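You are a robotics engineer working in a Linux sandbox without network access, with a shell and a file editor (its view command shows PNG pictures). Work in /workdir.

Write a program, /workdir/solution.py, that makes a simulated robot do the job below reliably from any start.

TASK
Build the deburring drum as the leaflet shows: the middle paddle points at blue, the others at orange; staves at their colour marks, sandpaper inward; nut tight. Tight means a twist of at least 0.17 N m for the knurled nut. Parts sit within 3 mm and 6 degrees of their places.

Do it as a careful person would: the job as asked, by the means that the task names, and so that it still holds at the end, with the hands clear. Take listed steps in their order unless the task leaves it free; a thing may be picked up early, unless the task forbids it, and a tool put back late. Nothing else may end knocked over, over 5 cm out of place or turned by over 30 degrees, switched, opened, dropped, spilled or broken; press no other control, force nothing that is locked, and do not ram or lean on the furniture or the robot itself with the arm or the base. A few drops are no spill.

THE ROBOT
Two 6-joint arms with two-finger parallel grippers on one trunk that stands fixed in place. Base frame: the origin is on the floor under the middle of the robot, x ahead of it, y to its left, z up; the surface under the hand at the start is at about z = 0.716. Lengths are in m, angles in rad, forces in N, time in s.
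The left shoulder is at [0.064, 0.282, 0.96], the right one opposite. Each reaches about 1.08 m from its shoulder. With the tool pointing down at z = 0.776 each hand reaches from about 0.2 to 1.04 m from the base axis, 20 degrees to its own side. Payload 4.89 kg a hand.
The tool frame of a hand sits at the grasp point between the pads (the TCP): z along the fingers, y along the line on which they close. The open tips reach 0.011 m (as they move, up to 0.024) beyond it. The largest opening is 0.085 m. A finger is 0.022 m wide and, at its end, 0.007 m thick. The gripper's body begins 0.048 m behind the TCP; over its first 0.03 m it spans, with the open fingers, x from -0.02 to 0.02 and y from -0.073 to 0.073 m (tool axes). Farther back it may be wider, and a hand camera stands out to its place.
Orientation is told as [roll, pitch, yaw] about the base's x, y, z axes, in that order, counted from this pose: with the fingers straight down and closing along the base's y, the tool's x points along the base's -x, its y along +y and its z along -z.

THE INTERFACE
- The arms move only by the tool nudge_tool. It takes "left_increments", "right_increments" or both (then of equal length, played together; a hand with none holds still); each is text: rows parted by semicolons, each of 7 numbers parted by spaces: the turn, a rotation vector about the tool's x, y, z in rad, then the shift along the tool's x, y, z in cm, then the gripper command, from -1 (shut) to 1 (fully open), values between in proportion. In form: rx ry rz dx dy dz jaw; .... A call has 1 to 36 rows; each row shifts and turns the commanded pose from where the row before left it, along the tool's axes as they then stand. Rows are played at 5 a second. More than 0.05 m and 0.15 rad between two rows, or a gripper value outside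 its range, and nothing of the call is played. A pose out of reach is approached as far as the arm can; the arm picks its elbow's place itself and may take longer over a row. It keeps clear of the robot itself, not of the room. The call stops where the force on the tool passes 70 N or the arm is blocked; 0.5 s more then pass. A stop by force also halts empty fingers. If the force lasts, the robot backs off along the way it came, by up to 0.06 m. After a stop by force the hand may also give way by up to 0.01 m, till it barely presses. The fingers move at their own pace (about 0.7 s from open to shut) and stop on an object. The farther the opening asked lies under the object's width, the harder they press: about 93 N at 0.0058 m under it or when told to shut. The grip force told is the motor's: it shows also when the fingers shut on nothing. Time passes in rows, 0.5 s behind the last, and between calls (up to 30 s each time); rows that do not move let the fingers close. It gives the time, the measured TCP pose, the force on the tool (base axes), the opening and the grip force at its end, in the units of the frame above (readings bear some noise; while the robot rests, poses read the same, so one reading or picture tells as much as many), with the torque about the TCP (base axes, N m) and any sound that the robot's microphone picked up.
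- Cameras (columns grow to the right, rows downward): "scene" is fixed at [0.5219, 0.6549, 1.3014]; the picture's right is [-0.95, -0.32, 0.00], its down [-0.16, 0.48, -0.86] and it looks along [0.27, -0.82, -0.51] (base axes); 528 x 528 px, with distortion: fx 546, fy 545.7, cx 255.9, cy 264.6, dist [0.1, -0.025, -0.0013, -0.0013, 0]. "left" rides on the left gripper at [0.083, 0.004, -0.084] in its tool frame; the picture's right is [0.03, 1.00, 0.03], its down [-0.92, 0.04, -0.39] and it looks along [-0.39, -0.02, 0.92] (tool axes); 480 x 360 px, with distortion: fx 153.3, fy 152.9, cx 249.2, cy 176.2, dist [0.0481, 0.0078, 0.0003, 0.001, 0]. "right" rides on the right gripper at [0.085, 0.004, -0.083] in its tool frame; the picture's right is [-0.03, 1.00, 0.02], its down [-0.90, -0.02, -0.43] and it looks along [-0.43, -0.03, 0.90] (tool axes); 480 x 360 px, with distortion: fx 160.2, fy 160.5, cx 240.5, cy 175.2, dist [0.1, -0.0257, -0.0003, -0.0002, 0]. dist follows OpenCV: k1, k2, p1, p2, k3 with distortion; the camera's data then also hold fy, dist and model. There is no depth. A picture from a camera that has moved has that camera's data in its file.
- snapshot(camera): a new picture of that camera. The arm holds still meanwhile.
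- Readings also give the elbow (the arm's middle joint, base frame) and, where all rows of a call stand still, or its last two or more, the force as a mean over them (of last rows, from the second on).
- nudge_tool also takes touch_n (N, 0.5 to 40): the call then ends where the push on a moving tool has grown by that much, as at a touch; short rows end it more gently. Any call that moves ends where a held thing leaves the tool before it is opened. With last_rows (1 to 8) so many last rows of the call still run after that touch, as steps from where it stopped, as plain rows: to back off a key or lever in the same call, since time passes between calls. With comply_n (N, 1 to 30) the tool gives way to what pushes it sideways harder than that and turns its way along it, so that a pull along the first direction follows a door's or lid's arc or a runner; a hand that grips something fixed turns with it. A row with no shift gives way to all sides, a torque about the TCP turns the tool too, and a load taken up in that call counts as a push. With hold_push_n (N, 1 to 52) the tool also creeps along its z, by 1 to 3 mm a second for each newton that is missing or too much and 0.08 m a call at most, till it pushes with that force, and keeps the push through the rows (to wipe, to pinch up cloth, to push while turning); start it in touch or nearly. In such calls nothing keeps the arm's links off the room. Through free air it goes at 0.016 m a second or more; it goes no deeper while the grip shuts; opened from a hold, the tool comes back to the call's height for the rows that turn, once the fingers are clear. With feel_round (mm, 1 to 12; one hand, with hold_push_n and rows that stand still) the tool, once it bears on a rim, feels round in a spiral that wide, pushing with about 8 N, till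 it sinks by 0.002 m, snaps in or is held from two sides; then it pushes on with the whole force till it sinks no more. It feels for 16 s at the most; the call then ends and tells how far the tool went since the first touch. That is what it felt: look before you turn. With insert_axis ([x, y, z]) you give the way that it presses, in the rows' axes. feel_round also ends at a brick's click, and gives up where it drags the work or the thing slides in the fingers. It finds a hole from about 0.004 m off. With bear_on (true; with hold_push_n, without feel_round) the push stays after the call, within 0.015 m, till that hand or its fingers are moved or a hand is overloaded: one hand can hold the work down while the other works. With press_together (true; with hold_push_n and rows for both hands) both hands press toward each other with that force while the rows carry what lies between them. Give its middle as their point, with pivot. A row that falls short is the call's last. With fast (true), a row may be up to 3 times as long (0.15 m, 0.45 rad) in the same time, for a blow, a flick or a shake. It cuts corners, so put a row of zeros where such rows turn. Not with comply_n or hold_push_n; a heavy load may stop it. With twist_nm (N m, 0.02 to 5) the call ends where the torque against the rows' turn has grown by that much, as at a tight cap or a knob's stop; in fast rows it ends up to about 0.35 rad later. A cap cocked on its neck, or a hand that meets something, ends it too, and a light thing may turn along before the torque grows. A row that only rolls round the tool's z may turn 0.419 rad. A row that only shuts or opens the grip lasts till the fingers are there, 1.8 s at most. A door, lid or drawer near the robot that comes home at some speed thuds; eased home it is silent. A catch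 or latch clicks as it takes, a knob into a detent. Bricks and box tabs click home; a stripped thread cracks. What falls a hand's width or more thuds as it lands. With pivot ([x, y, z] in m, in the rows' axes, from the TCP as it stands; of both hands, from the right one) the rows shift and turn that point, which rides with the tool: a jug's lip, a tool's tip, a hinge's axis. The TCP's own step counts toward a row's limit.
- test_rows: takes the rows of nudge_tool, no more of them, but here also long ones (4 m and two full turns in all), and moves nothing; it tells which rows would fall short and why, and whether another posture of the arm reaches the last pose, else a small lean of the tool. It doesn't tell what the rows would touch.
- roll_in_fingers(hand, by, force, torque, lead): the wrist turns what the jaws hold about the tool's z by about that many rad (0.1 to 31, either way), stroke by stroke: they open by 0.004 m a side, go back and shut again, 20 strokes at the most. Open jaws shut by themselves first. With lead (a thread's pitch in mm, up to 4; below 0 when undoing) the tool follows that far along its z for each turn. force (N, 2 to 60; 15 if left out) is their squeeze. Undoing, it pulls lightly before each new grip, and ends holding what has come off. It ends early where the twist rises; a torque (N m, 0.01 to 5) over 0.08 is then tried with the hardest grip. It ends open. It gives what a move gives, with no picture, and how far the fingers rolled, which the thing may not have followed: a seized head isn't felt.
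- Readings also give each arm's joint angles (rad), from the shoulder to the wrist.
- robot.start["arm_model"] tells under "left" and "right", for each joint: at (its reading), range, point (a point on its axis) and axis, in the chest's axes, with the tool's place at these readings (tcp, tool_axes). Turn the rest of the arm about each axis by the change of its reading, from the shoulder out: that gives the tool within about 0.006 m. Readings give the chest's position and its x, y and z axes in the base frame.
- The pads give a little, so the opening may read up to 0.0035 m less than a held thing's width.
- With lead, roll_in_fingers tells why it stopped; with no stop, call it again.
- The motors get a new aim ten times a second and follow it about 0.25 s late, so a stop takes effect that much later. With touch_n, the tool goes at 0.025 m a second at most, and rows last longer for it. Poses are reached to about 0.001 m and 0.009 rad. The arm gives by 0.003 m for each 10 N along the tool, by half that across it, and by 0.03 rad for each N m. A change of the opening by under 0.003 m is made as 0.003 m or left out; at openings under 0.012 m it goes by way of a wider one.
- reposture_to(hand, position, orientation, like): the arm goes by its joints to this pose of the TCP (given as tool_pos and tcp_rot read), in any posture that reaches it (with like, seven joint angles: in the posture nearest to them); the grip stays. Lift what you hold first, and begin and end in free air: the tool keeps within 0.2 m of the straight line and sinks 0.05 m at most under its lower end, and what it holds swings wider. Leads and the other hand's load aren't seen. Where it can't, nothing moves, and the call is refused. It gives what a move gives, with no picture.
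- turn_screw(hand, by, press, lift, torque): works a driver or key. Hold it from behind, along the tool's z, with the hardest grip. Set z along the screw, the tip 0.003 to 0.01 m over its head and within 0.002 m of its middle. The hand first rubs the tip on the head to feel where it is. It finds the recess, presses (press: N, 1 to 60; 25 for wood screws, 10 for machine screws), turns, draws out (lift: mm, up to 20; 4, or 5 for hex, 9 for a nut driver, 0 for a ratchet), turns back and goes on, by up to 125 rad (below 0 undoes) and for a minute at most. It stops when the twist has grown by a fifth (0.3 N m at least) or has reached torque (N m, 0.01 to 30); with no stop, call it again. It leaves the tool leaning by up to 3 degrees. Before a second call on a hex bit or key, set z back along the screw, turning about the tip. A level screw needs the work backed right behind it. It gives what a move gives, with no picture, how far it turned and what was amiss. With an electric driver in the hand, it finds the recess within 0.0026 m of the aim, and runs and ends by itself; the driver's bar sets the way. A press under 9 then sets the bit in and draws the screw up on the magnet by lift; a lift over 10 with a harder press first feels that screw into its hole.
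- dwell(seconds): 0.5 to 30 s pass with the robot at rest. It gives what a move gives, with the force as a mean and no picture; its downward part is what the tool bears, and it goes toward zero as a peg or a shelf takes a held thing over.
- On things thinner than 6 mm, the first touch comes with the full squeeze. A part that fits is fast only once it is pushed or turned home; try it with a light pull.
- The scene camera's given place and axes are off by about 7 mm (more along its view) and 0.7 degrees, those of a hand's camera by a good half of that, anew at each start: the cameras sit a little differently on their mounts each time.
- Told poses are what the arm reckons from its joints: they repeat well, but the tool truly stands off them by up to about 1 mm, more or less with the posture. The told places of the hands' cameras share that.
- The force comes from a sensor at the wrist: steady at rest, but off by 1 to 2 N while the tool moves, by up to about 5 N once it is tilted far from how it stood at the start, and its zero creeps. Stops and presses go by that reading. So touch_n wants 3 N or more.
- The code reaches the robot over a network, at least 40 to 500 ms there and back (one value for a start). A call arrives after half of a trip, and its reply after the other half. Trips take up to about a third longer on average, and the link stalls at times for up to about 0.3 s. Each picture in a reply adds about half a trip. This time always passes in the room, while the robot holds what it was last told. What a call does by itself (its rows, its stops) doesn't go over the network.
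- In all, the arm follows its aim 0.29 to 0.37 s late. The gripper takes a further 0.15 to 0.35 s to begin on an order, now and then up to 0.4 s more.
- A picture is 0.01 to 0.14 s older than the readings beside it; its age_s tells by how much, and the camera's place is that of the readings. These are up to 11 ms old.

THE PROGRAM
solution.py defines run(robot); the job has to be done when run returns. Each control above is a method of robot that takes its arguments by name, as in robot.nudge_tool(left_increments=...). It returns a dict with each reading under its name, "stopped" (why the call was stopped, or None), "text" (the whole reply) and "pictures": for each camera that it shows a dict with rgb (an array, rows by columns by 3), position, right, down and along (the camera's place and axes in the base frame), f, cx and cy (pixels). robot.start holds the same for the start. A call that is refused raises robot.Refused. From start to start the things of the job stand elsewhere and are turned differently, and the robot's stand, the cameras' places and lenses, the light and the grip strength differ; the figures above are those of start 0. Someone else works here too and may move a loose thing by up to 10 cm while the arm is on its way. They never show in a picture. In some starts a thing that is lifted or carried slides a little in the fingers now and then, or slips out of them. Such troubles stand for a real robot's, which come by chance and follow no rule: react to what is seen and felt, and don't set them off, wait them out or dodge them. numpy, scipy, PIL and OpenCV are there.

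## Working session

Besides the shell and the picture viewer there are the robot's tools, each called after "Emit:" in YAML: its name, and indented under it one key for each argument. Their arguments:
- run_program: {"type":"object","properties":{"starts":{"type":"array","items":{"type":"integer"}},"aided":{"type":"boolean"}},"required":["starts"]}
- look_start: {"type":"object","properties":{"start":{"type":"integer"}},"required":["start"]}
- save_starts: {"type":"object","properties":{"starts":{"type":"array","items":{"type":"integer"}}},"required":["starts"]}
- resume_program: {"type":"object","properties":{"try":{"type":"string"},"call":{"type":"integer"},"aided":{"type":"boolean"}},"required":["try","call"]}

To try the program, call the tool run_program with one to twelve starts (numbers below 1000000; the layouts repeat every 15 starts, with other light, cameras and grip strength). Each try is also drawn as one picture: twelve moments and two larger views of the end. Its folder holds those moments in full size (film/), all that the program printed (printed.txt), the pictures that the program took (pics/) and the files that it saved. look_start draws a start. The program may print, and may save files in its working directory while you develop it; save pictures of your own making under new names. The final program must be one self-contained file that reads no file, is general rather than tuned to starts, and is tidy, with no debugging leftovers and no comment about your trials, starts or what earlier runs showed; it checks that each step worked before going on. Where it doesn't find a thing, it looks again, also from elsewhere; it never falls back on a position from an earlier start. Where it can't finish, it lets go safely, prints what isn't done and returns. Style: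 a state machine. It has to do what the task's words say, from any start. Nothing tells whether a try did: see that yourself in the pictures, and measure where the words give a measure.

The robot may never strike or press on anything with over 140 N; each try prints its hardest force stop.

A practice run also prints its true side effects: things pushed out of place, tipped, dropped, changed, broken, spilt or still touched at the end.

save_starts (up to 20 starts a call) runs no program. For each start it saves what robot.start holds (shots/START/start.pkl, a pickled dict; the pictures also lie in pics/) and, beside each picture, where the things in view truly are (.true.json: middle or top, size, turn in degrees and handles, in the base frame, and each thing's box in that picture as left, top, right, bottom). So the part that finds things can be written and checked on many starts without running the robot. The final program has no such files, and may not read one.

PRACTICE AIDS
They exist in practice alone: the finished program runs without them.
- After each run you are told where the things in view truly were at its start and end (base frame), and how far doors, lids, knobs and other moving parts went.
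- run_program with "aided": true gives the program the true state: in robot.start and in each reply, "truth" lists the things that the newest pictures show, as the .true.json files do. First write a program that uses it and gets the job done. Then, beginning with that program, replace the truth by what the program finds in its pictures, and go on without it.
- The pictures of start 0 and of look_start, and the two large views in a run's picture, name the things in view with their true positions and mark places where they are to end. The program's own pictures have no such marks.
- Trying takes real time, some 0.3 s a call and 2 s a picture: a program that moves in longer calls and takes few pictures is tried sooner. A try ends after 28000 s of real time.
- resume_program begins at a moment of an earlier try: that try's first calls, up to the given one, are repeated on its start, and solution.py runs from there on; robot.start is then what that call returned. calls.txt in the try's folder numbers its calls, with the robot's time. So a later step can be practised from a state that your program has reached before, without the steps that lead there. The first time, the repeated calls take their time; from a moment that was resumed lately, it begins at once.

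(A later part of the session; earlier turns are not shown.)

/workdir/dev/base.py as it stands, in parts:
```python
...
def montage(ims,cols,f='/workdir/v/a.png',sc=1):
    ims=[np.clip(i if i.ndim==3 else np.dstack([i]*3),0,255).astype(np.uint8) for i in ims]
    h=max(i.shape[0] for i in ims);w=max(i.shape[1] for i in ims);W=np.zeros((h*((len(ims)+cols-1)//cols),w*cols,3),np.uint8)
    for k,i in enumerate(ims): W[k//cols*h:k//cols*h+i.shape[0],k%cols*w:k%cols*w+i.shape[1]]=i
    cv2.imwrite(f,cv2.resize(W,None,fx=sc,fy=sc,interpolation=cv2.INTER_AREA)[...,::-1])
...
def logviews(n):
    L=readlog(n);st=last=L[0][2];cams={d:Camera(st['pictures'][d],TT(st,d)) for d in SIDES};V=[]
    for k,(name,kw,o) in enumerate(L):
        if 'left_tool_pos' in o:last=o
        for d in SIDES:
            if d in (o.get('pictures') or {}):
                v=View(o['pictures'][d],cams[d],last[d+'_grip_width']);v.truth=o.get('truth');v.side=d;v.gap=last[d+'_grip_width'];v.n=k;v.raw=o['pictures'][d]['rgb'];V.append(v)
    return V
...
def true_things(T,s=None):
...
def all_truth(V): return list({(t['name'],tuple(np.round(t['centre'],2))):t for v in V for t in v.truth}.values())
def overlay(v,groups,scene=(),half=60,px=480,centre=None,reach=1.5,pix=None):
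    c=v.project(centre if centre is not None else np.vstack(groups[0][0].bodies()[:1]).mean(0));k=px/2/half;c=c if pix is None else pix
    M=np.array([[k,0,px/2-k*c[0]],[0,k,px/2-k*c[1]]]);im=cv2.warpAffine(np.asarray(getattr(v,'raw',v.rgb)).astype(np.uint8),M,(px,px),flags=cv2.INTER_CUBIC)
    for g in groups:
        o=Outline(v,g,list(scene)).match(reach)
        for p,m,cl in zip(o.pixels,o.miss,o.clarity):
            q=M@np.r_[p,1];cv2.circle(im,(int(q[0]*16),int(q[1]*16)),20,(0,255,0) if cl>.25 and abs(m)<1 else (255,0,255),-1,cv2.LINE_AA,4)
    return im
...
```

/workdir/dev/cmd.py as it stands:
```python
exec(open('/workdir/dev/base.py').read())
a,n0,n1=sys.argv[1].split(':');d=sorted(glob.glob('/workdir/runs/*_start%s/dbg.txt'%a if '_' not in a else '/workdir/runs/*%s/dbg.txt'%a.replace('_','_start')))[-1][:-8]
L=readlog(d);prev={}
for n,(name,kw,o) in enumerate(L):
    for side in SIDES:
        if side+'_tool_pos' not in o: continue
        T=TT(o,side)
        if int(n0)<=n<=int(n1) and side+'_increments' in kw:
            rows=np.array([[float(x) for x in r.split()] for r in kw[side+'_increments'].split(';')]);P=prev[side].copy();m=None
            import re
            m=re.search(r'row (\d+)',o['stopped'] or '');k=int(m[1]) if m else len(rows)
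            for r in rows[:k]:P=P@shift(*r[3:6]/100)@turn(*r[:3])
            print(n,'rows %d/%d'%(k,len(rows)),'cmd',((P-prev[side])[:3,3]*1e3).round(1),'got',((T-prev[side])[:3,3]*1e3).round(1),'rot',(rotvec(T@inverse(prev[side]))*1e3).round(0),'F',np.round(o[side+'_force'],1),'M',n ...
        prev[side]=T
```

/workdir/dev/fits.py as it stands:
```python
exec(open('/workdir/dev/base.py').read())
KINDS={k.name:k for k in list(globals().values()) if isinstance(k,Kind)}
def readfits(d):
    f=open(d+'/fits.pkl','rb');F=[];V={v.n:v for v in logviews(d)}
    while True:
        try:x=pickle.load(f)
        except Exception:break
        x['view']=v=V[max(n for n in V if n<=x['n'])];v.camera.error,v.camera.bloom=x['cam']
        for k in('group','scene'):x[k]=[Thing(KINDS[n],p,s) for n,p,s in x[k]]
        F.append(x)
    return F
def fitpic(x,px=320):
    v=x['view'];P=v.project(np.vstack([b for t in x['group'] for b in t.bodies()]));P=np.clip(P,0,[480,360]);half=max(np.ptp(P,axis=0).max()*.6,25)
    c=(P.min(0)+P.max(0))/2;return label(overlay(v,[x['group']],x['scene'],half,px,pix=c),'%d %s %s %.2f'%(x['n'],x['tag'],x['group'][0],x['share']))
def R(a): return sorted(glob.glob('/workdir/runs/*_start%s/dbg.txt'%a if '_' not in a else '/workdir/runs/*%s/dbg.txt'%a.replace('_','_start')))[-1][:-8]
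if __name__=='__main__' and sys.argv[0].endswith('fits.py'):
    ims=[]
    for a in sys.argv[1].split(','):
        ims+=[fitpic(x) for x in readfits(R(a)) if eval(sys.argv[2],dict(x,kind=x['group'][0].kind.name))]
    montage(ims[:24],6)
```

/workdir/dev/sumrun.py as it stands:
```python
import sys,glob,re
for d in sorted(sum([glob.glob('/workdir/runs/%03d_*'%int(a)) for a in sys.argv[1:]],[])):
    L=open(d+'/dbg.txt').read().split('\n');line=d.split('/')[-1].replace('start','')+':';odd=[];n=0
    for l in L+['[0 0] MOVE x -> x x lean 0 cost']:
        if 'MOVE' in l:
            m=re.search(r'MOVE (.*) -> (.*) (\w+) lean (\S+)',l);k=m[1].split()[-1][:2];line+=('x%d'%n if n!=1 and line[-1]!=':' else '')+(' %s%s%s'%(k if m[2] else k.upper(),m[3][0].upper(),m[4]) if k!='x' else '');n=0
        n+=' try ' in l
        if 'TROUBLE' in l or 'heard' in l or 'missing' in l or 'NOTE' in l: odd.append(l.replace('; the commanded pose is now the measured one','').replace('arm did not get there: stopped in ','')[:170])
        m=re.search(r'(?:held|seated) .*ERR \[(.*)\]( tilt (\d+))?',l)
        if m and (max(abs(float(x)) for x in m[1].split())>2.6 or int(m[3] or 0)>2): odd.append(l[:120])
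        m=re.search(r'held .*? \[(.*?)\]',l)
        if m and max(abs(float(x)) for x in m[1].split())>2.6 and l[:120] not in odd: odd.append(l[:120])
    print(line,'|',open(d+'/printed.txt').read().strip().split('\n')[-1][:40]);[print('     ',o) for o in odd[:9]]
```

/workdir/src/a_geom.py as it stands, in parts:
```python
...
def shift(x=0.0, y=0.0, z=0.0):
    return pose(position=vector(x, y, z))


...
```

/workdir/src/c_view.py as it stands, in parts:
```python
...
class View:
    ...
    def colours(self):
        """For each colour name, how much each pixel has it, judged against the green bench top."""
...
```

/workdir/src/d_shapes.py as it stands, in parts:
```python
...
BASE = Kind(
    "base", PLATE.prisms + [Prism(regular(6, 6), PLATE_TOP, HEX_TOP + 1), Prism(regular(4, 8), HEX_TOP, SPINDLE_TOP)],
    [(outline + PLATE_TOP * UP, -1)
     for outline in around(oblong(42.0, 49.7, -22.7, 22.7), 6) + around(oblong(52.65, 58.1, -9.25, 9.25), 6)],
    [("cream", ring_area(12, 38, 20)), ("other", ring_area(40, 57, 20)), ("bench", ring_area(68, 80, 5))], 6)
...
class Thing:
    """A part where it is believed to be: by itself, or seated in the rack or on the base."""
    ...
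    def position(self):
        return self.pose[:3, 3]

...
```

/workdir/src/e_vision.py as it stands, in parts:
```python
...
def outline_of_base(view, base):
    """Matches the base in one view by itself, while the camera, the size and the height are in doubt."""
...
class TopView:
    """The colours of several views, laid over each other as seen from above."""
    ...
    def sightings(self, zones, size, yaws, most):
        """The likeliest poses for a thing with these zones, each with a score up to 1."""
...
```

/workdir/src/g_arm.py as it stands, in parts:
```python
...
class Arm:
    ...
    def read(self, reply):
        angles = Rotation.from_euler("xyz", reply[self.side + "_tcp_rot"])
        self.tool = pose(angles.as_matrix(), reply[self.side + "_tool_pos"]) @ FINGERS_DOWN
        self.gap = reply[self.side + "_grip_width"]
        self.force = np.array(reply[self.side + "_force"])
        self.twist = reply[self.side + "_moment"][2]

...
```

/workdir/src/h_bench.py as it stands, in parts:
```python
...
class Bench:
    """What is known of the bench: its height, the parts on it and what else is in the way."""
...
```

Emit:
run_program:
  starts: [35,36,37,38,39,40,41,42,43,44,45,46]
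  aided: true

```text
start 35: the program ran to its end; ended at 262 s after 100 calls; force stops 0; side effects: none; picture: runs/022_start35/film.png
truly, at the start (base frame, m): drum base middle [0.932, 0.105, 0.788], turned 81.0 degrees; sanding stave middle [0.914, 0.273, 0.76], turned 113.0 degrees; sanding stave middle [0.867, 0.253, 0.76], turned 113.0 degrees; sanding stave middle [0.933, 0.363, 0.76], turned -67.0 degrees; sanding stave middle [0.885, 0.342, 0.76], turned -67.0 degrees; sanding stave middle [0.962, 0.293, 0.76], turned -67.0 degrees; sanding stave middle [0.837, 0.322, 0.76], turned -67.0 degrees; drum paddle middle [0.785, 0.149, 0.722], turned 41.0 degrees; drum paddle middle [0.735, 0.068, 0.722], turned -123.0 degrees; drum paddle middle [0.745, -0.024, 0.722], turned -167.0 degrees; drum end disc middle [0.951, -0.089, 0.725], turned -170.0 degrees; ball bearing middle [0.808, -0.169, 0.716], turned 161.0 degrees; drive pulley middle [0.76, -0.209, 0.719], turned -168.0 degrees; knurled nut middle [0.917, -0.261, 0.719], turned -179.0 degrees; thumb nut middle [0.721, 0.375, 0.719], turned -125.0 degrees; red plug middle [0.777, -0.333, 0.716], turned -22.0 degrees
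truly, at the end (base frame, m): drum base middle [0.932, 0.105, 0.788], turned 81.0 degrees; sanding stave middle [0.914, 0.273, 0.76], turned 113.0 degrees; sanding stave middle [0.867, 0.253, 0.76], turned 113.0 degrees; sanding stave middle [0.933, 0.363, 0.76], turned -67.0 degrees; sanding stave middle [0.885, 0.342, 0.76], turned -67.0 degrees; sanding stave middle [0.962, 0.293, 0.76], turned -67.0 degrees; sanding stave middle [0.837, 0.322, 0.76], turned -67.0 degrees; drum paddle middle [0.785, 0.149, 0.722], turned 41.0 degrees; drum paddle middle [0.735, 0.068, 0.722], turned -123.0 degrees; drum paddle middle [0.745, -0.024, 0.722], turned -167.0 degrees; drum end disc middle [0.951, -0.089, 0.725], turned -170.0 degrees; ball bearing middle [0.808, -0.169, 0.716], turned 161.0 degrees; drive pulley middle [0.76, -0.209, 0.719], turned -168.0 degrees; knurled nut middle [0.917, -0.261, 0.719], turned -179.0 degrees; press punch middle [0.722, 0.543, 0.738], turned -112.0 degrees; press punch middle [0.756, 0.528, 0.738], turned -112.0 degrees

start 36: the program ran to its end; ended at 1436 s after 472 calls; force stops 0; side effects: none; picture: runs/022_start36/film.png
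truly, at the start (base frame, m): drum base middle [0.744, -0.11, 0.801], turned 22.0 degrees; sanding stave middle [0.764, 0.09, 0.771], turned -80.0 degrees; sanding stave middle [0.71, 0.08, 0.771], turned 99.0 degrees; sanding stave middle [0.819, 0.1, 0.771], turned -80.0 degrees; sanding stave middle [0.695, 0.16, 0.771], turned -80.0 degrees; sanding stave middle [0.804, 0.18, 0.771], turned -81.0 degrees; sanding stave middle [0.75, 0.17, 0.771], turned -80.0 degrees; drum paddle middle [0.599, 0.132, 0.73], turned 98.0 degrees; drum paddle middle [0.596, -0.25, 0.73], turned -88.0 degrees; drum paddle middle [0.586, -0.134, 0.73], turned -56.0 degrees; drum end disc middle [0.767, -0.306, 0.733], turned -157.0 degrees; ball bearing middle [0.569, -0.352, 0.723], turned 76.0 degrees; drive pulley middle [0.597, -0.033, 0.727], turned 119.0 degrees; knurled nut middle [0.625, -0.298, 0.726], turned -63.0 degrees; press punch middle [0.539, 0.351, 0.745], turned -82.0 degrees; thumb nut middle [0.566, 0.264, 0.726], turned -120.0 degrees
truly, at the end (base frame, m): drum base middle [0.757, -0.097, 0.801], turned 12.0 degrees; sanding stave middle [0.721, -0.13, 0.771], turned 132.0 degrees; sanding stave middle [0.793, -0.064, 0.771], turned -48.0 degrees; sanding stave middle [0.747, -0.049, 0.771], turned 12.0 degrees; sanding stave middle [0.71, -0.082, 0.771], turned 72.0 degrees; sanding stave middle [0.804, -0.112, 0.771], turned -108.0 degrees; sanding stave middle [0.768, -0.145, 0.771], turned -168.0 degrees; drum paddle middle [0.756, -0.089, 0.796], turned 12.0 degrees; drum paddle middle [0.749, -0.095, 0.773], turned 72.0 degrees; drum paddle middle [0.751, -0.103, 0.751], turned 132.0 degrees; drum end disc middle [0.757, -0.097, 0.824], turned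 -169.0 degrees; ball bearing middle [0.757, -0.098, 0.844], turned 25.0 degrees; drive pulley middle [0.757, -0.097, 0.857], turned 132.0 degrees; knurled nut middle [0.757, -0.097, 0.874], turned 169.0 degrees; punch holder middle [0.538, 0.533, 0.725], turned -92.0 degrees; blue plug middle [0.569, -0.498, 0.723], turned -11.0 degrees

start 37: the program ran to its end; ended at 866 s after 318 calls; force stops 0; side effects: none; picture: runs/022_start37/film.png
truly, at the start (base frame, m): drum base middle [0.788, -0.113, 0.794], turned 113.0 degrees; sanding stave middle [0.749, 0.127, 0.765], turned -105.0 degrees; sanding stave middle [0.768, 0.205, 0.765], turned -104.0 degrees; sanding stave middle [0.695, 0.14, 0.765], turned -104.0 degrees; sanding stave middle [0.715, 0.219, 0.765], turned 76.0 degrees; sanding stave middle [0.822, 0.192, 0.765], turned 76.0 degrees; sanding stave middle [0.802, 0.113, 0.765], turned 76.0 degrees; drum paddle middle [0.59, -0.315, 0.724], turned 113.0 degrees; drum paddle middle [0.641, -0.031, 0.724], turned -49.0 degrees; drum paddle middle [0.608, -0.194, 0.724], turned 54.0 degrees; drum end disc middle [0.788, -0.296, 0.727], turned -7.0 degrees; ball bearing middle [0.595, -0.135, 0.717], turned 106.0 degrees; drive pulley middle [0.619, 0.152, 0.721], turned -90.0 degrees; knurled nut middle [0.673, -0.15, 0.721], turned -12.0 degrees; thumb nut middle [0.666, 0.275, 0.721], turned -131.0 degrees; red plug middle [0.584, -0.398, 0.717], turned -10.0 degrees
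truly, at the end (base frame, m): drum base middle [0.789, -0.108, 0.794], turned 115.0 degrees; sanding stave middle [0.745, -0.128, 0.765], turned 115.0 degrees; sanding stave middle [0.833, -0.087, 0.765], turned -65.0 degrees; sanding stave middle [0.829, -0.136, 0.765], turned -125.0 degrees; sanding stave middle [0.749, -0.08, 0.765], turned 55.0 degrees; sanding stave middle [0.793, -0.059, 0.765], turned -5.0 degrees; sanding stave middle [0.784, -0.157, 0.765], turned 175.0 degrees; drum paddle middle [0.796, -0.113, 0.745], turned -125.0 degrees; drum paddle middle [0.782, -0.103, 0.767], turned 55.0 degrees; drum paddle middle [0.796, -0.113, 0.789], turned -125.0 degrees; drum end disc middle [0.789, -0.108, 0.818], turned 54.0 degrees; ball bearing middle [0.789, -0.108, 0.837], turned -169.0 degrees; drive pulley middle [0.789, -0.108, 0.85], turned -5.0 degrees; knurled nut middle [0.789, -0.108, 0.867], turned 118.0 degrees; blue plug middle [0.536, -0.47, 0.717], turned -9.0 degrees; yellow plug middle [0.684, -0.525, 0.717], turned 15.0 degrees

start 38: the program ran to its end; ended at 859 s after 347 calls; force stops 0; side effects: none; picture: runs/022_start38/film.png
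truly, at the start (base frame, m): drum base middle [0.873, 0.065, 0.806], turned -47.0 degrees; sanding stave middle [0.914, 0.323, 0.778], turned -77.0 degrees; sanding stave middle [0.863, 0.311, 0.778], turned -77.0 degrees; sanding stave middle [0.83, 0.226, 0.778], turned -77.0 degrees; sanding stave middle [0.88, 0.237, 0.778], turned 103.0 degrees; sanding stave middle [0.931, 0.249, 0.778], turned -77.0 degrees; sanding stave middle [0.812, 0.3, 0.778], turned -77.0 degrees; drum paddle middle [0.718, 0.162, 0.74], turned -10.0 degrees; drum paddle middle [0.793, -0.087, 0.74], turned 37.0 degrees; drum paddle middle [0.761, -0.003, 0.74], turned 166.0 degrees; drum end disc middle [0.975, -0.121, 0.743], turned 177.0 degrees; ball bearing middle [1.012, 0.022, 0.734], turned 125.0 degrees; drive pulley middle [0.719, 0.07, 0.737], turned 61.0 degrees; knurled nut middle [0.792, -0.194, 0.737], turned 103.0 degrees; thumb nut middle [0.725, 0.416, 0.737], turned -103.0 degrees; press punch middle [0.73, 0.509, 0.756], turned -100.0 degrees
truly, at the end (base frame, m): drum base middle [0.836, 0.11, 0.806], turned -46.0 degrees; sanding stave middle [0.792, 0.122, 0.778], turned 74.0 degrees; sanding stave middle [0.881, 0.097, 0.778], turned -106.0 degrees; sanding stave middle [0.847, 0.065, 0.778], turned -166.0 degrees; sanding stave middle [0.804, 0.078, 0.778], turned 134.0 degrees; drum paddle middle [0.829, 0.111, 0.76], turned 74.0 degrees; drum end disc middle [0.837, 0.11, 0.828], turned -167.0 degrees; drive pulley middle [0.836, 0.11, 0.859], turned 76.0 degrees; knurled nut middle [0.836, 0.11, 0.875], turned -39.0 degrees; press punch middle [0.73, 0.509, 0.756], turned -100.0 degrees; punch holder middle [0.745, 0.651, 0.735], turned -77.0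 degrees; press punch middle [0.767, 0.502, 0.756], turned -100.0 degrees; thumb nut middle [0.725, 0.416, 0.737], turned -103.0 degrees; blue plug middle [0.708, -0.38, 0.734], turned 55.0 degrees; punch rack middle [0.786, 0.499, 0.742], turned -100.0 degrees; press punch middle [0.804, 0.495, 0.756], turned -100.0 degrees

start 39: the program ran to its end; ended at 736 s after 271 calls; force stops 0; side effects: none; picture: runs/022_start39/film.png
truly, at the start (base frame, m): drum base middle [0.816, -0.273, 0.788], turned -33.0 degrees; sanding stave middle [0.882, 0.015, 0.762], turned 64.0 degrees; sanding stave middle [0.838, 0.036, 0.762], turned 64.0 degrees; sanding stave middle [0.806, -0.028, 0.762], turned 64.0 degrees; sanding stave middle [0.85, -0.05, 0.762], turned 64.0 degrees; sanding stave middle [0.926, -0.007, 0.762], turned 64.0 degrees; sanding stave middle [0.894, -0.071, 0.762], turned 64.0 degrees; drum paddle middle [0.766, 0.067, 0.726], turned 51.0 degrees; drum paddle middle [0.681, -0.155, 0.726], turned -31.0 degrees; drum paddle middle [0.678, -0.343, 0.726], turned -139.0 degrees; drum end disc middle [0.727, -0.478, 0.729], turned -94.0 degrees; ball bearing middle [0.571, -0.407, 0.72], turned -6.0 degrees; drive pulley middle [0.601, -0.236, 0.723], turned -37.0 degrees; knurled nut middle [0.594, -0.364, 0.723], turned -126.0 degrees; press punch middle [0.774, 0.166, 0.744], turned -68.0 degrees; thumb nut middle [0.664, 0.184, 0.723], turned -156.0 degrees
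truly, at the end (base frame, m): drum base middle [0.786, -0.263, 0.788], turned -34.0 degrees; sanding stave middle [0.804, -0.302, 0.762], turned -154.0 degrees; sanding stave middle [0.829, -0.266, 0.762], turned -94.0 degrees; sanding stave middle [0.81, -0.227, 0.762], turned -34.0 degrees; sanding stave middle [0.767, -0.223, 0.762], turned 25.0 degrees; sanding stave middle [0.743, -0.26, 0.762], turned 85.0 degrees; sanding stave middle [0.837, 0.034, 0.762], turned 64.0 degrees; drum paddle middle [0.79, -0.257, 0.784], turned -34.0 degrees; drum paddle middle [0.789, -0.27, 0.745], turned -154.0 degrees; drum paddle middle [0.781, -0.269, 0.764], turned 145.0 degrees; drum end disc middle [0.727, -0.478, 0.729], turned -94.0 degrees; ball bearing middle [0.571, -0.407, 0.72], turned -6.0 degrees; drive pulley middle [0.601, -0.236, 0.723], turned -37.0 degrees; knurled nut middle [0.594, -0.364, 0.723], turned -126.0 degrees; blue plug middle [0.487, -0.591, 0.72], turned -8.0 degrees; yellow plug middle [0.553, -0.608, 0.72], turned 23.0 degrees

start 40: the program ran to its end; ended at 1144 s after 400 calls; force stops 0; side effects: none; picture: runs/022_start40/film.png
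truly, at the start (base frame, m): drum base middle [0.905, 0.038, 0.8], turned -89.0 degrees; sanding stave middle [0.743, 0.331, 0.773], turned 87.0 degrees; sanding stave middle [0.74, 0.26, 0.773], turned 87.0 degrees; sanding stave middle [0.792, 0.329, 0.773], turned 87.0 degrees; sanding stave middle [0.838, 0.256, 0.773], turned -93.0 degrees; sanding stave middle [0.789, 0.258, 0.773], turned 89.0 degrees; sanding stave middle [0.841, 0.327, 0.773], turned 87.0 degrees; drum paddle middle [0.705, 0.013, 0.737], turned -76.0 degrees; drum paddle middle [0.812, 0.067, 0.737], turned -77.0 degrees; drum paddle middle [0.822, -0.097, 0.737], turned 135.0 degrees; drum end disc middle [0.95, -0.111, 0.74], turned -77.0 degrees; ball bearing middle [0.735, -0.122, 0.731], turned 76.0 degrees; drive pulley middle [0.802, 0.144, 0.735], turned -79.0 degrees; knurled nut middle [0.776, -0.147, 0.734], turned 130.0 degrees; thumb nut middle [0.654, 0.438, 0.734], turned -124.0 degrees; stave rack middle [0.79, 0.293, 0.737], turned -93.0 degrees
truly, at the end (base frame, m): drum base middle [0.867, 0.051, 0.8], turned -94.0 degrees; sanding stave middle [0.842, 0.015, 0.773], turned 146.0 degrees; sanding stave middle [0.823, 0.054, 0.773], turned 86.0 degrees; sanding stave middle [0.885, 0.012, 0.773], turned -154.0 degrees; drum end disc middle [0.867, 0.051, 0.82], turned -94.0 degrees; drive pulley middle [0.867, 0.051, 0.849], turned -94.0 degrees; knurled nut middle [0.867, 0.051, 0.865], turned 24.0 degrees; press punch middle [0.628, 0.53, 0.754], turned -79.0 degrees; press punch middle [0.665, 0.537, 0.754], turned -79.0 degrees; press punch middle [0.702, 0.544, 0.754], turned -79.0 degrees; punch rack middle [0.684, 0.541, 0.74], turned -79.0 degrees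; punch holder middle [0.658, 0.692, 0.734], turned -73.0 degrees; thumb nut middle [0.654, 0.438, 0.734], turned -124.0 degrees; press punch middle [0.739, 0.552, 0.754], turned -79.0 degrees; press bed middle [0.748, 0.759, 0.784], turned -70.0 degrees; thumb nut middle [0.758, 0.455, 0.734], turned -93.0 degrees

start 41: the program ran to its end; ended at 822 s after 316 calls; force stops 0; side effects: none; picture: runs/022_start41/film.png
truly, at the start (base frame, m): drum base middle [0.82, 0.026, 0.801], turned -77.0 degrees; sanding stave middle [0.921, 0.215, 0.773], turned -126.0 degrees; sanding stave middle [0.839, 0.275, 0.773], turned 52.0 degrees; sanding stave middle [0.882, 0.335, 0.773], turned -126.0 degrees; sanding stave middle [0.965, 0.275, 0.773], turned -126.0 degrees; sanding stave middle [0.88, 0.245, 0.773], turned -126.0 degrees; sanding stave middle [0.924, 0.305, 0.773], turned 54.0 degrees; drum paddle middle [0.759, 0.282, 0.736], turned 39.0 degrees; drum paddle middle [0.707, 0.187, 0.736], turned 7.0 degrees; drum paddle middle [0.773, -0.114, 0.736], turned -109.0 degrees; drum end disc middle [0.88, -0.212, 0.739], turned -84.0 degrees; ball bearing middle [0.9, -0.079, 0.73], turned 61.0 degrees; drive pulley middle [0.65, -0.256, 0.733], turned 99.0 degrees; knurled nut middle [0.662, -0.077, 0.733], turned 8.0 degrees; thumb nut middle [0.686, 0.4, 0.733], turned -91.0 degrees; press punch middle [0.746, 0.446, 0.752], turned -75.0 degrees
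truly, at the end (base frame, m): drum base middle [0.819, 0.021, 0.801], turned -84.0 degrees; sanding stave middle [0.801, -0.02, 0.773], turned 156.0 degrees; sanding stave middle [0.775, 0.016, 0.773], turned 96.0 degrees; sanding stave middle [0.845, -0.016, 0.773], turned -144.0 degrees; drum end disc middle [0.819, 0.021, 0.822], turned -84.0 degrees; drive pulley middle [0.819, 0.021, 0.852], turned -23.0 degrees; knurled nut middle [0.819, 0.021, 0.868], turned -139.0 degrees; punch holder middle [0.714, 0.627, 0.731], turned -83.0 degrees; press punch middle [0.746, 0.446, 0.752], turned -75.0 degrees; thumb nut middle [0.686, 0.4, 0.733], turned -91.0 degrees; blue plug middle [0.651, -0.373, 0.73], turned 26.0 degrees; press punch middle [0.782, 0.456, 0.752], turned -75.0 degrees

start 42: the program ran to its end; ended at 820 s after 298 calls; force stops 0; side effects: none; picture: runs/022_start42/film.png
truly, at the start (base frame, m): drum base middle [0.833, 0.175, 0.794], turned 168.0 degrees; sanding stave middle [0.775, 0.359, 0.767], turned 113.0 degrees; sanding stave middle [0.683, 0.32, 0.767], turned 113.0 degrees; sanding stave middle [0.701, 0.406, 0.767], turned 113.0 degrees; sanding stave middle [0.729, 0.339, 0.767], turned 113.0 degrees; sanding stave middle [0.747, 0.426, 0.767], turned 113.0 degrees; sanding stave middle [0.655, 0.387, 0.767], turned 113.0 degrees; drum paddle middle [0.677, 0.189, 0.73], turned -104.0 degrees; drum paddle middle [0.764, -0.125, 0.73], turned 129.0 degrees; drum paddle middle [0.647, 0.019, 0.73], turned 90.0 degrees; drum end disc middle [0.839, -0.001, 0.734], turned 88.0 degrees; ball bearing middle [0.72, 0.002, 0.725], turned 6.0 degrees; drive pulley middle [0.593, 0.129, 0.728],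 turned -4.0 degrees; knurled nut middle [0.853, -0.102, 0.728], turned 165.0 degrees; black plug middle [0.725, -0.214, 0.726], turned 69.0 degrees; blue plug middle [0.652, -0.288, 0.725], turned -21.0 degrees
truly, at the end (base frame, m): drum base middle [0.836, 0.175, 0.794], turned 162.0 degrees; sanding stave middle [0.806, 0.208, 0.767], turned 42.0 degrees; sanding stave middle [0.794, 0.166, 0.767], turned 102.0 degrees; drum end disc middle [0.836, 0.175, 0.815], turned 102.0 degrees; drive pulley middle [0.837, 0.175, 0.845], turned 101.0 degrees; knurled nut middle [0.836, 0.175, 0.86], turned 63.0 degrees; press punch middle [0.594, 0.53, 0.745], turned -46.0 degrees; press punch middle [0.619, 0.554, 0.745], turned -46.0 degrees; press punch middle [0.643, 0.578, 0.745], turned -46.0 degrees; punch rack middle [0.631, 0.566, 0.732], turned -46.0 degrees; press punch middle [0.668, 0.602, 0.745], turned -46.0 degrees; thumb nut middle [0.505, 0.438, 0.728], turned -41.0 degrees; press bed middle [0.604, 0.765, 0.779], turned -88.0 degrees; thumb nut middle [0.669, 0.493, 0.728], turned -111.0 degrees; palm knob middle [0.722, 0.529, 0.738], turned -109.0 degrees; pressure bar middle [0.706, 0.798, 0.732], turned -74.0 degrees

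start 43: the program ran to its end; ended at 868 s after 320 calls; force stops 0; side effects: none; picture: runs/022_start43/film.png
truly, at the start (base frame, m): drum base middle [0.792, -0.202, 0.8], turned 179.0 degrees; sanding stave middle [0.772, -0.006, 0.772], turned 87.0 degrees; sanding stave middle [0.873, -0.011, 0.772], turned -93.0 degrees; sanding stave middle [0.87, -0.086, 0.772], turned -94.0 degrees; sanding stave middle [0.819, -0.083, 0.772], turned 87.0 degrees; sanding stave middle [0.768, -0.081, 0.772], turned -93.0 degrees; sanding stave middle [0.823, -0.009, 0.772], turned 87.0 degrees; drum paddle middle [0.635, 0.073, 0.735], turned -73.0 degrees; drum paddle middle [0.639, -0.087, 0.735], turned -92.0 degrees; drum paddle middle [0.66, -0.316, 0.735], turned 115.0 degrees; drum end disc middle [0.756, -0.415, 0.738], turned 147.0 degrees; ball bearing middle [0.555, -0.149, 0.729], turned 59.0 degrees; drive pulley middle [0.541, -0.244, 0.732], turned -88.0 degrees; knurled nut middle [0.551, -0.372, 0.732], turned 77.0 degrees; thumb nut middle [0.612, 0.174, 0.732], turned -105.0 degrees; press punch middle [0.665, 0.247, 0.752], turned -94.0 degrees
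truly, at the end (base frame, m): drum base middle [0.794, -0.203, 0.8], turned 178.0 degrees; sanding stave middle [0.792, -0.248, 0.772], turned 178.0 degrees; sanding stave middle [0.796, -0.158, 0.772], turned -2.0 degrees; sanding stave middle [0.756, -0.179, 0.772], turned 58.0 degrees; sanding stave middle [0.832, -0.227, 0.772], turned -122.0 degrees; sanding stave middle [0.834, -0.182, 0.772], turned -62.0 degrees; sanding stave middle [0.755, -0.225, 0.772], turned 118.0 degrees; drum paddle middle [0.794, -0.211, 0.795], turned 178.0 degrees; drum paddle middle [0.795, -0.196, 0.775], turned -2.0 degrees; drum paddle middle [0.788, -0.199, 0.754], turned 58.0 degrees; drum end disc middle [0.794, -0.203, 0.821], turned 178.0 degrees; drive pulley middle [0.794, -0.203, 0.851], turned -176.0 degrees; knurled nut middle [0.794, -0.203, 0.867], turned 143.0 degrees; blue plug middle [0.488, -0.628, 0.729], turned -12.0 degrees; red plug middle [0.497, -0.53, 0.729], turned 36.0 degrees; black plug middle [0.564, -0.601, 0.73], turned -9.0 degrees

start 44: the program crashed; ended at 391 s after 141 calls; force stops 0; side effects: none; picture: runs/022_start44/film.png
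truly, at the start (base frame, m): drum base middle [0.873, -0.065, 0.794], turned 85.0 degrees; sanding stave middle [0.808, 0.144, 0.766], turned 98.0 degrees; sanding stave middle [0.819, 0.069, 0.766], turned 98.0 degrees; sanding stave middle [0.86, 0.152, 0.766], turned 98.0 degrees; sanding stave middle [0.911, 0.159, 0.766], turned 98.0 degrees; sanding stave middle [0.871, 0.076, 0.766], turned 98.0 degrees; sanding stave middle [0.922, 0.084, 0.766], turned -81.0 degrees; drum paddle middle [0.669, -0.297, 0.728], turned 156.0 degrees; drum paddle middle [0.62, 0.016, 0.728], turned 146.0 degrees; drum paddle middle [0.728, -0.019, 0.728], turned -39.0 degrees; drum end disc middle [0.883, -0.243, 0.731], turned -58.0 degrees; ball bearing middle [0.751, -0.122, 0.722], turned -138.0 degrees; drive pulley middle [0.646, 0.184, 0.725], turned -140.0 degrees; knurled nut middle [0.722, 0.126, 0.725], turned 172.0 degrees; thumb nut middle [0.724, 0.34, 0.725], turned -111.0 degrees; press punch middle [0.688, 0.443, 0.741], turned -72.0 degrees
truly, at the end (base frame, m): drum base middle [0.833, -0.052, 0.794], turned 85.0 degrees; sanding stave middle [0.808, 0.144, 0.766], turned 98.0 degrees; sanding stave middle [0.819, 0.069, 0.766], turned 98.0 degrees; sanding stave middle [0.788, -0.048, 0.766], turned 85.0 degrees; sanding stave middle [0.911, 0.159, 0.766], turned 98.0 degrees; sanding stave middle [0.871, 0.076, 0.766], turned 98.0 degrees; sanding stave middle [0.922, 0.084, 0.766], turned -81.0 degrees; drum paddle middle [0.83, -0.045, 0.769], turned 25.0 degrees; drum paddle middle [0.837, -0.059, 0.79], turned -155.0 degrees; drum paddle middle [0.838, -0.045, 0.748], turned -35.0 degrees; drum end disc middle [0.883, -0.243, 0.731], turned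 -58.0 degrees; ball bearing middle [0.751, -0.122, 0.722], turned -138.0 degrees; drive pulley middle [0.646, 0.184, 0.725], turned -140.0 degrees; knurled nut middle [0.722, 0.126, 0.725], turned 172.0 degrees; stave rack middle [0.865, 0.114, 0.727], turned -82.0 degrees; leaflet middle [1.077, 0.04, 0.832], turned -85.0 degrees
GRASP: stopped in row 8 (right hand): the held thing left the tool
Traceback (most recent call last):
  File "solution.py", line 1848, in run
    Job(robot).run()
    ~~~~~~~~~~~~~~^^
  File "solution.py", line 1494, in run
    state = getattr(self, state.name.lower())()
  File "solution.py", line 1653, in find
    if all([bench.search(thing, top_view) for thing in list(bench.missing)]):
            ~~~~~~~~~~~~^^^^^^^^^^^^^^^^^
  File "solution.py", line 1149, in search
    for score, where in top_view.sightings(kind.zones, self.size, yaws, 14):
                        ~~~~~~~~~~~~~~~~~~^^^^^^^^^^^^^^^^^^^^^^^^^^^^^^^^^
  File "solution.py", line 717, in sightings
    best[length(self.ground - self.ground[cell]) < length(zones[0][1][:, :2]).max() + 0.012] = 0
                                                          ~~~~~^^^
IndexError: list index out of range

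start 45: the program ran to its end; ended at 916 s after 336 calls; force stops 0; side effects: none; picture: runs/022_start45/film.png
truly, at the start (base frame, m): drum base middle [0.857, -0.079, 0.789], turned -67.0 degrees; sanding stave middle [0.796, 0.114, 0.763], turned -83.0 degrees; sanding stave middle [0.788, 0.185, 0.763], turned -83.0 degrees; sanding stave middle [0.894, 0.125, 0.763], turned -83.0 degrees; sanding stave middle [0.845, 0.12, 0.763], turned 97.0 degrees; sanding stave middle [0.886, 0.196, 0.763], turned 97.0 degrees; sanding stave middle [0.837, 0.191, 0.763], turned -83.0 degrees; drum paddle middle [0.731, 0.106, 0.726], turned -160.0 degrees; drum paddle middle [0.729, 0.003, 0.726], turned 158.0 degrees; drum paddle middle [0.724, -0.16, 0.726], turned -103.0 degrees; drum end disc middle [0.896, -0.268, 0.73], turned 112.0 degrees; ball bearing middle [0.936, 0.05, 0.721], turned 128.0 degrees; drive pulley middle [0.963, -0.146, 0.724], turned -172.0 degrees; knurled nut middle [0.684, -0.285, 0.724], turned -174.0 degrees; thumb nut middle [0.678, 0.293, 0.724], turned -145.0 degrees; thumb nut middle [0.762, 0.277, 0.724], turned -79.0 degrees
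truly, at the end (base frame, m): drum base middle [0.853, -0.08, 0.789], turned -67.0 degrees; sanding stave middle [0.887, -0.106, 0.763], turned -127.0 degrees; sanding stave middle [0.818, -0.054, 0.763], turned 53.0 degrees; sanding stave middle [0.813, -0.097, 0.763], turned 113.0 degrees; sanding stave middle [0.847, -0.123, 0.763], turned 173.0 degrees; drum end disc middle [0.853, -0.08, 0.81], turned 53.0 degrees; ball bearing middle [0.853, -0.08, 0.828], turned 121.0 degrees; drive pulley middle [0.853, -0.08, 0.839], turned 173.0 degrees; knurled nut middle [0.853, -0.08, 0.854], turned 10.0 degrees; press punch middle [0.646, 0.421, 0.741], turned -102.0 degrees; punch holder middle [0.688, 0.605, 0.723], turned -63.0 degrees; blue plug middle [0.646, -0.431, 0.721], turned 16.0 degrees; press punch middle [0.679, 0.413, 0.741], turned -102.0 degrees; black plug middle [0.724, -0.492, 0.722], turned -25.0 degrees; press punch middle [0.713, 0.406, 0.741], turned -102.0 degrees; punch rack middle [0.696, 0.41, 0.728], turned -102.0 degrees

start 46: the program ran to its end; ended at 985 s after 389 calls; force stops 0; side effects: none; picture: runs/022_start46/film.png
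truly, at the start (base frame, m): drum base middle [0.871, -0.034, 0.791], turned -125.0 degrees; sanding stave middle [0.843, 0.194, 0.764], turned 113.0 degrees; sanding stave middle [0.937, 0.234, 0.764], turned 113.0 degrees; sanding stave middle [0.919, 0.145, 0.764], turned -67.0 degrees; sanding stave middle [0.89, 0.214, 0.764], turned -67.0 degrees; sanding stave middle [0.872, 0.125, 0.764], turned 113.0 degrees; sanding stave middle [0.966, 0.165, 0.764], turned 113.0 degrees; drum paddle middle [0.755, 0.208, 0.726], turned -178.0 degrees; drum paddle middle [0.702, -0.001, 0.726], turned -74.0 degrees; drum paddle middle [0.694, -0.13, 0.726], turned -83.0 degrees; drum end disc middle [0.851, -0.31, 0.729], turned -120.0 degrees; ball bearing middle [0.719, 0.135, 0.72], turned 53.0 degrees; drive pulley middle [0.671, -0.239, 0.723], turned 72.0 degrees; knurled nut middle [0.661, -0.319, 0.723], turned -87.0 degrees; blue plug middle [0.607, -0.416, 0.72], turned -7.0 degrees; red plug middle [0.659, -0.384, 0.72], turned 51.0 degrees
truly, at the end (base frame, m): drum base middle [0.816, -0.028, 0.791], turned -103.0 degrees; sanding stave middle [0.771, -0.018, 0.764], turned 77.0 degrees; sanding stave middle [0.803, 0.015, 0.764], turned 16.0 degrees; sanding stave middle [0.847, 0.005, 0.764], turned -43.0 degrees; sanding stave middle [0.785, -0.061, 0.764], turned 137.0 degrees; sanding stave middle [0.828, -0.071, 0.764], turned -163.0 degrees; drum end disc middle [0.816, -0.028, 0.813], turned 17.0 degrees; drive pulley middle [0.816, -0.028, 0.843], turned -37.0 degrees; knurled nut middle [0.816, -0.028, 0.859], turned 131.0 degrees; blue plug middle [0.607, -0.416, 0.72], turned -7.0 degrees; black plug middle [0.657, -0.454, 0.721],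 turned -7.0 degrees; yellow plug middle [0.691, -0.487, 0.72], turned -40.0 degrees; punch holder middle [0.748, 0.603, 0.722], turned -105.0 degrees; red plug middle [0.659, -0.384, 0.72], turned 51.0 degrees; press punch middle [0.732, 0.395, 0.744], turned -97.0 degrees
```

```bash
cd /workdir && export OMP_NUM_THREADS=1 OPENBLAS_NUM_THREADS=1 && python dev/sumrun.py 22 | cut -c1-190; grep -h "stroke" runs/022_start43/dbg.txt | cut -c1-120; grep -h "lley'" runs/022_start43/dbg.txt | cut -c1-120 | sed -n '1p;7,20p'
```

```text
022_35: | Not done: nothing is built, because the 
      [15 41] TROUBLE the base is nowhere to be seen
      [29 77] TROUBLE the base is nowhere to be seen
      [43 113] TROUBLE the base is nowhere to be seen
      [57 149] TROUBLE the base is nowhere to be seen
      [71 184] TROUBLE the base is nowhere to be seen
      [85 220] TROUBLE the base is nowhere to be seen
      [99 256] TROUBLE the base is nowhere to be seen
022_36: paR52 paR35 paR35 stL30x25 stR30 stL30 stL38x2 stL25 stL30 stR30x2 diR0 beR0x0 beR0 puR0 nuR0 | The drum is built and its nut is tight.
      [100 284]   held orange stave 0.33 [0.0 0.0 0.0 0.0 0.0 0.0] ERR [1.0 0.7 10.8 0.5] tilt 2
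      [114 360] TROUBLE the orange stave does not go in
      [119 368] missing ['base']
      [121 377]   held orange stave 0.42 [-0.0 -0.1 -0.0 -0.0 -0.0 -0.0] ERR [0.2 -0.6 10.5 -0.4] tilt 2
      [136 455] TROUBLE the orange stave does not go in
      [141 462] missing ['base']
      [143 466]   held orange stave 0.37 [0.0 0.0 0.0 0.0 0.0 0.0] ERR [0.3 -0.1 10.3 0.6] tilt 1
      [158 544] TROUBLE the orange stave does not go in
      [163 551] missing []
022_37: paR52 paR35 paR35 stL25 stR30 stR30 stR30 stR30 stL25 diR0x0 diR0 beR0 puR0 nuR0 | The drum is built and its nut is tight.
      [197 558] TROUBLE the fingers did not close on the end disc
      [202 567] missing ['end disc']
[268 731] stroke 0 4.5  0.01 [0.8 1.9 1.7] [ 0.636  0.487 -0.624]
[274 747] stroke 1 4.5  -0.03 [0.2 2.7 1.9] [-0.064 -0.013 -2.624]
[280 762] stroke 2 4.5  0.01 [-0.5  0.5  2. ] [ 0.436  0.187 -1.724]
[286 780] stroke 3 4.5  0.01 [0.1 0.7 1.7] [-0.664 -0.213 -1.924]
[291 793] stroke 4 4.5 : the torque grew by -0.01 [1.1 1.2 0.3] [ 0.236  0.187 -1.724]
[297 811] stroke 5 32.0  -0.03 [ 2.2  1.4 12.9] [ 0.036 -0.013 -0.324]
[309 842] stroke 0 4.5 : the torque grew by -0.08 [1.3 2.1 0.8] [ 0.068  0.271 -0.424]
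[314 854] stroke 1 32.0 : the torque grew by -0.12 [-0.8  1.3  1.8] [ 0.368 -0.129 -0.224]
[269 731]     [('base', 178.0, 0.724), ('lley', 180.0, 0.844), (' nut', -86.0, 0.865)]
[310 842]     [('base', 178.0, 0.724), ('lley', -176.0, 0.844), (' nut', 157.0, 0.86)]
[315 854]     [('base', 178.0, 0.724), ('lley', -176.0, 0.844), (' nut', 143.0, 0.86)]Traceback (most recent call last):
  File "/workdir/dev/sumrun.py", line 12, in <module>
    if m and max(abs(float(x)) for x in m[1].split())>2.6 and l[:120] not in odd: odd.append(l[:120])
             ~~~^^^^^^^^^^^^^^^^^^^^^^^^^^^^^^^^^^^^^
  File "/workdir/dev/sumrun.py", line 12, in <genexpr>
    if m and max(abs(float(x)) for x in m[1].split())>2.6 and l[:120] not in odd: odd.append(l[:120])
                     ~~~~~^^^
ValueError: could not convert string to float: '0.0008,'
```

```bash
cd /workdir && export OMP_NUM_THREADS=1 OPENBLAS_NUM_THREADS=1 && sed -i "s/r'held \.\*/r'  held .*/; s/r'(?:held|seated) /r'  (?:held|seated) /" dev/sumrun.py; python dev/sumrun.py 22 | cut -c1-190 | tail -n +22; sed -n '/^\[291 /,$p' runs/022_start43/dbg.txt | cut -c1-150; python dev/cmd.py 43:291:302
```

```text
022_38: paL45 paL35 paL35 BAL15 stL38x2 stL46 stL25 stL30 stL46 stL38x2 diR-30 beR45 puL0 nuL30 | The drum is built and its nut is tight.
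      [131 335] TROUBLE the left arm did not get there
      [136 344] missing []
      [154 388]   held orange stave 0.84 [0.3 0.1 -0.0 0.0 0.0 -0.0] ERR [1.1 0.2 3.5 0.1] tilt 1
022_39: paR35 paR35 paL45 BAR0 stR46 stR25 stR25 stR38 stR46 stR25x7 | Not done: the blue stave is not on; the 
      [196 544]   held blue stave 0.60 [0.2 -0.1 -9.0 -0.0 0.0 -0.0] ERR [0.4 -0.8 -10.0 0.3]
      [199 557] TROUBLE nothing bears the blue stave in its seat
      [204 565] missing []
      [206 568]   held blue stave 0.71 [0.1 -0.1 -0.0 -0.0 0.0 -0.0] ERR [0.7 -0.7 -9.4 -0.5]
      [209 582] TROUBLE nothing bears the blue stave in its seat
      [214 590] missing []
      [216 595]   held blue stave 0.68 [0.1 0.2 0.0 -0.0 0.0 -0.0] ERR [-0.8 -2.0 -9.4 -0.4]
      [222 614] TROUBLE nothing bears the blue stave in its seat
      [227 622] missing []
022_40: paL35 paL35 paR35 BAL-15 stL38 stL46 stL-38 stR46 stL25 stL25 diR-15 beL15 puL15 puL15 nuL15 | The drum is built and its nut is tight.
      [32 91] TROUBLE too few pictures show the base where it was
      [64 187] TROUBLE too few pictures show the base where it was
      [310 901]   held pulley 0.85 [-0.3 -0.1 0.2 0.0 -0.0 -2.4] ERR [-0.4 0.4 0.4 -4.0]
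      [313 908]   held pulley 0.71 [0.0 0.0 -0.1 -0.0 0.0 -0.6] ERR [0.0 0.2 0.8 -5.0]
      [320 927] NOTE askew pulley
022_41: paL45 paL35 paL35 stL-38x2 stL25 stR46 stL38 stL38 stL-30 diR15 beR15 puR15 nuR15 | Not done: the nut may sit off its place.
      [234 616]   held pulley 0.80 [-0.1 -0.0 -0.3 0.0 0.0 -1.3] ERR [0.4 0.2 -0.8 -3.5]
      [315 817]   seated nut 0.49 [-0.2 0.3 4.5 0.0 0.0 0.0] ERR [-0.5 0.1 4.0 0.0]
      [315 817] NOTE askew nut
022_42: paL35 paL35 paL35 stL38 stL38 stL-38 stL38 stL46 stL-30 diL15 beL0 puL0 nuL30 | The drum is built and its nut is tight.
022_43: paR52 paR35x0 paR35 paR35 stL38 stL38 stR38 stL38 stL38 stR25 diR0 beR0 puR0 nuR0 | The drum is built and its nut is tight.
      [53 149] TROUBLE the paddle is not where it was
      [57 157] missing ['paddle']
      [300 817] TROUBLE the right arm did not get there
      [304 825] missing []
022_44: paR52 paR35 paR35 BAR15 stL38 stR38x0 | IndexError: list index out of range
      [116 331]   held orange stave 0.70 [-0.0 -0.2 -4.0 0.0 0.0 -0.0] ERR [0.6 0.6 -4.2 0.5]
      [131 372] TROUBLE stopped in row 8 (right hand): the held thing left the tool
      [141 391] missing ['orange stave']
022_45: paR35 paR35 paR35 paR35 stL46 stL46 stL38 stL38 stR46 stL46 diR15 beL30 puR45 nuR15 | The drum is built and its nut is tight.
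      [66 186] NOTE askew middle paddle
      [127 342]   held orange stave 0.42 [-0.0 0.0 -9.0 0.0 -0.0 -0.0] ERR [-1.6 0.1 1.1 -0.4]
      [214 586]   held end disc 0.77 [0.1 0.3 -5.0 0.0 -0.0 0.0] ERR [0.8 0.5 0.6 -0.4] tilt 1
022_46: paR45 paR35 paL35 BAR15x0 stL38 stL38 BAR15 stL46 stL38 stL38 stL38 diR15x0 diR15x0 diR15 beL0 puR15 nuR15 | The drum is built and its nut is tight.
      [45 128]   held paddle 0.74 [-0.4 0.2 -0.1 -0.0 0.0 -4.1] ERR [-0.0 -0.4 -1.2 0.8] tilt 1
      [100 287] TROUBLE stopped in row 9 (right hand): the held thing left the tool
      [106 296] missing ['base']
      [170 454]   held orange stave 0.25 [0.0 0.0 0.0 0.0 0.0 0.0] ERR [-0.2 -0.8 7.9 -0.2] tilt 2
      [236 613] TROUBLE the fingers did not close on the end disc
      [241 621] missing ['end disc']
      [250 644] ODD {'stopped': 'stopped in row 5 (right hand): the held thing left the tool', 'heard': 'thud'}
      [250 644] TROUBLE stopped in row 5 (right hand): the held thing left the tool
      [256 653] missing ['end disc']
[291 793] stroke 4 4.5 : the torque grew by -0.01 [1.1 1.2 0.3] [ 0.236  0.187 -1.724]
[292 793]     [('base', 178.0, 0.724), ('lley', 180.0, 0.844), (' nut', -151.0, 0.861)]
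[297 811] stroke 5 32.0  -0.03 [ 2.2  1.4 12.9] [ 0.036 -0.013 -0.324]
[298 811]     [('base', 178.0, 0.724), ('lley', 180.0, 0.844), (' nut', 71.0, 0.861)]
[300 817] TROUBLE the right arm did not get there
[300 817] RECOVER
[304 825] missing []
[304 825] FIND
[304 825] TIGHTEN
[306 829]   locate base 0.85 [0.4 0.1 0.0 0.0 -0.0 -0.0] ERR [-0.1 0.2 -1.3 0.1]
[309 842] stroke 0 4.5 : the torque grew by -0.08 [1.3 2.1 0.8] [ 0.068  0.271 -0.424]
[310 842]     [('base', 178.0, 0.724), ('lley', -176.0, 0.844), (' nut', 157.0, 0.86)]
[314 854] stroke 1 32.0 : the torque grew by -0.12 [-0.8  1.3  1.8] [ 0.368 -0.129 -0.224]
[315 854]     [('base', 178.0, 0.724), ('lley', -176.0, 0.844), (' nut', 143.0, 0.86)]
[319 860]   seated nut 0.73 [-0.9 0.2 1.6 0.0 -0.0 -0.0] ERR [-0.3 0.1 0.5 0.0]
[319 860] LEAVE
291 rows 13/21 cmd [0. 0. 0.] got [ 0.4  0.3 -0.7] rot [   -1.    -3. -2894.] F [1.1 1.2 0.3] M [-0.25  0.2  -0.01] 29.0 
293 rows 1/1 cmd [0. 0. 0.] got [0. 0. 0.] rot [-0.  1.  5.] F [ 0.8  1.5 -0.6] M [-0.25  0.17  0.01] 43.2 
294 rows 17/17 cmd [-0.2 -0.2  1.7] got [0.2 0.  1.7] rot [   6.    6. 2885.] F [ 0.2  1.3 -0.8] M [-0.22  0.08 -0.01] 43.2 
295 rows 1/1 cmd [0. 0. 0.] got [ 0.  -0.1  0.2] rot [ 2. -0. -2.] F [ 0.   0.9 -0.6] M [-0.19  0.06 -0.02] 28.7 
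296 rows 36/36 cmd [0. 0. 0.] got [-0.3 -0.1 -0.6] rot [    5.    -4. -2391.] F [-6.5 -0.6 32.2] M [-0.3   0.34  0.01] 28.7 
297 rows 1/1 cmd [-1.  -0.1  9.7] got [-0.1  0.   0.1] rot [ 0. -2. -2.] F [ 2.2  1.4 12.9] M [-0.18  0.26 -0.03] 28.7 
299 rows 1/1 cmd [0. 0. 0.] got [0. 0. 0.] rot [0. 3. 0.] F [ 0.7  1.  -0.2] M [-0.17  0.14  0.  ] 43.6 
300 rows 17/17 cmd [-0.1  0.   0.4] got [-1.1 -0.1 -6.5] rot [  -0.   11. 2395.] F [ 0.9  0.4 -0.3] M [-0.08  0.16  0.02] 43.6 
301 rows 11/11 cmd [-59.3  21.5  51.8] got [-59.2  21.5  51.5] rot [   4. -165. -404.] F [ 0.4  0.8 -0.6] M [-0.12  0.07 -0.02] 43.6 
```

```bash
cd /workdir && export OMP_NUM_THREADS=1 OPENBLAS_NUM_THREADS=1 && cat > dev/t_spot.py <<'E'
exec(open('/workdir/dev/fits.py').read())
V=logviews(R(sys.argv[1]))[:4];B=Bench();ims=[]
print([(round(s,2),w[:2,3].round(3)) for s,w in TopView(V,B.height).sightings(BASE.zones,1,[0],5)])
b=[t for t in true_things(all_truth(V)) if t.kind is BASE][0]
for v in V[2:]:
    s,o=outline_of_base(v,Thing(BASE,shift(*b.position[:2],B.height),1));print(s,len(o.points))
    ims+=[v.raw,sum(v.colours[k][...,None]*np.array(c) for k,c in {'bench':(0,110,0),'cream':(255,255,200),'dark':(90,90,90),'stave':(255,0,0)}.items())*v.free[...,None],overlay(v,[[o.lead]],[],45,360,reach=1)]
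montage(ims,3)
E
python dev/t_spot.py 35
```

```text
[(np.float64(0.8), array([ 0.944, -0.088])), (np.float64(0.71), array([0.928, 0.104])), (np.float64(0.22), array([ 0.928, -0.04 ])), (np.float64(0.17), array([ 0.896, -0.103])), (np.float64(0.16), array([ 0.94 , -0.139]))]
0.9799196787148594 245
0.0 72
```

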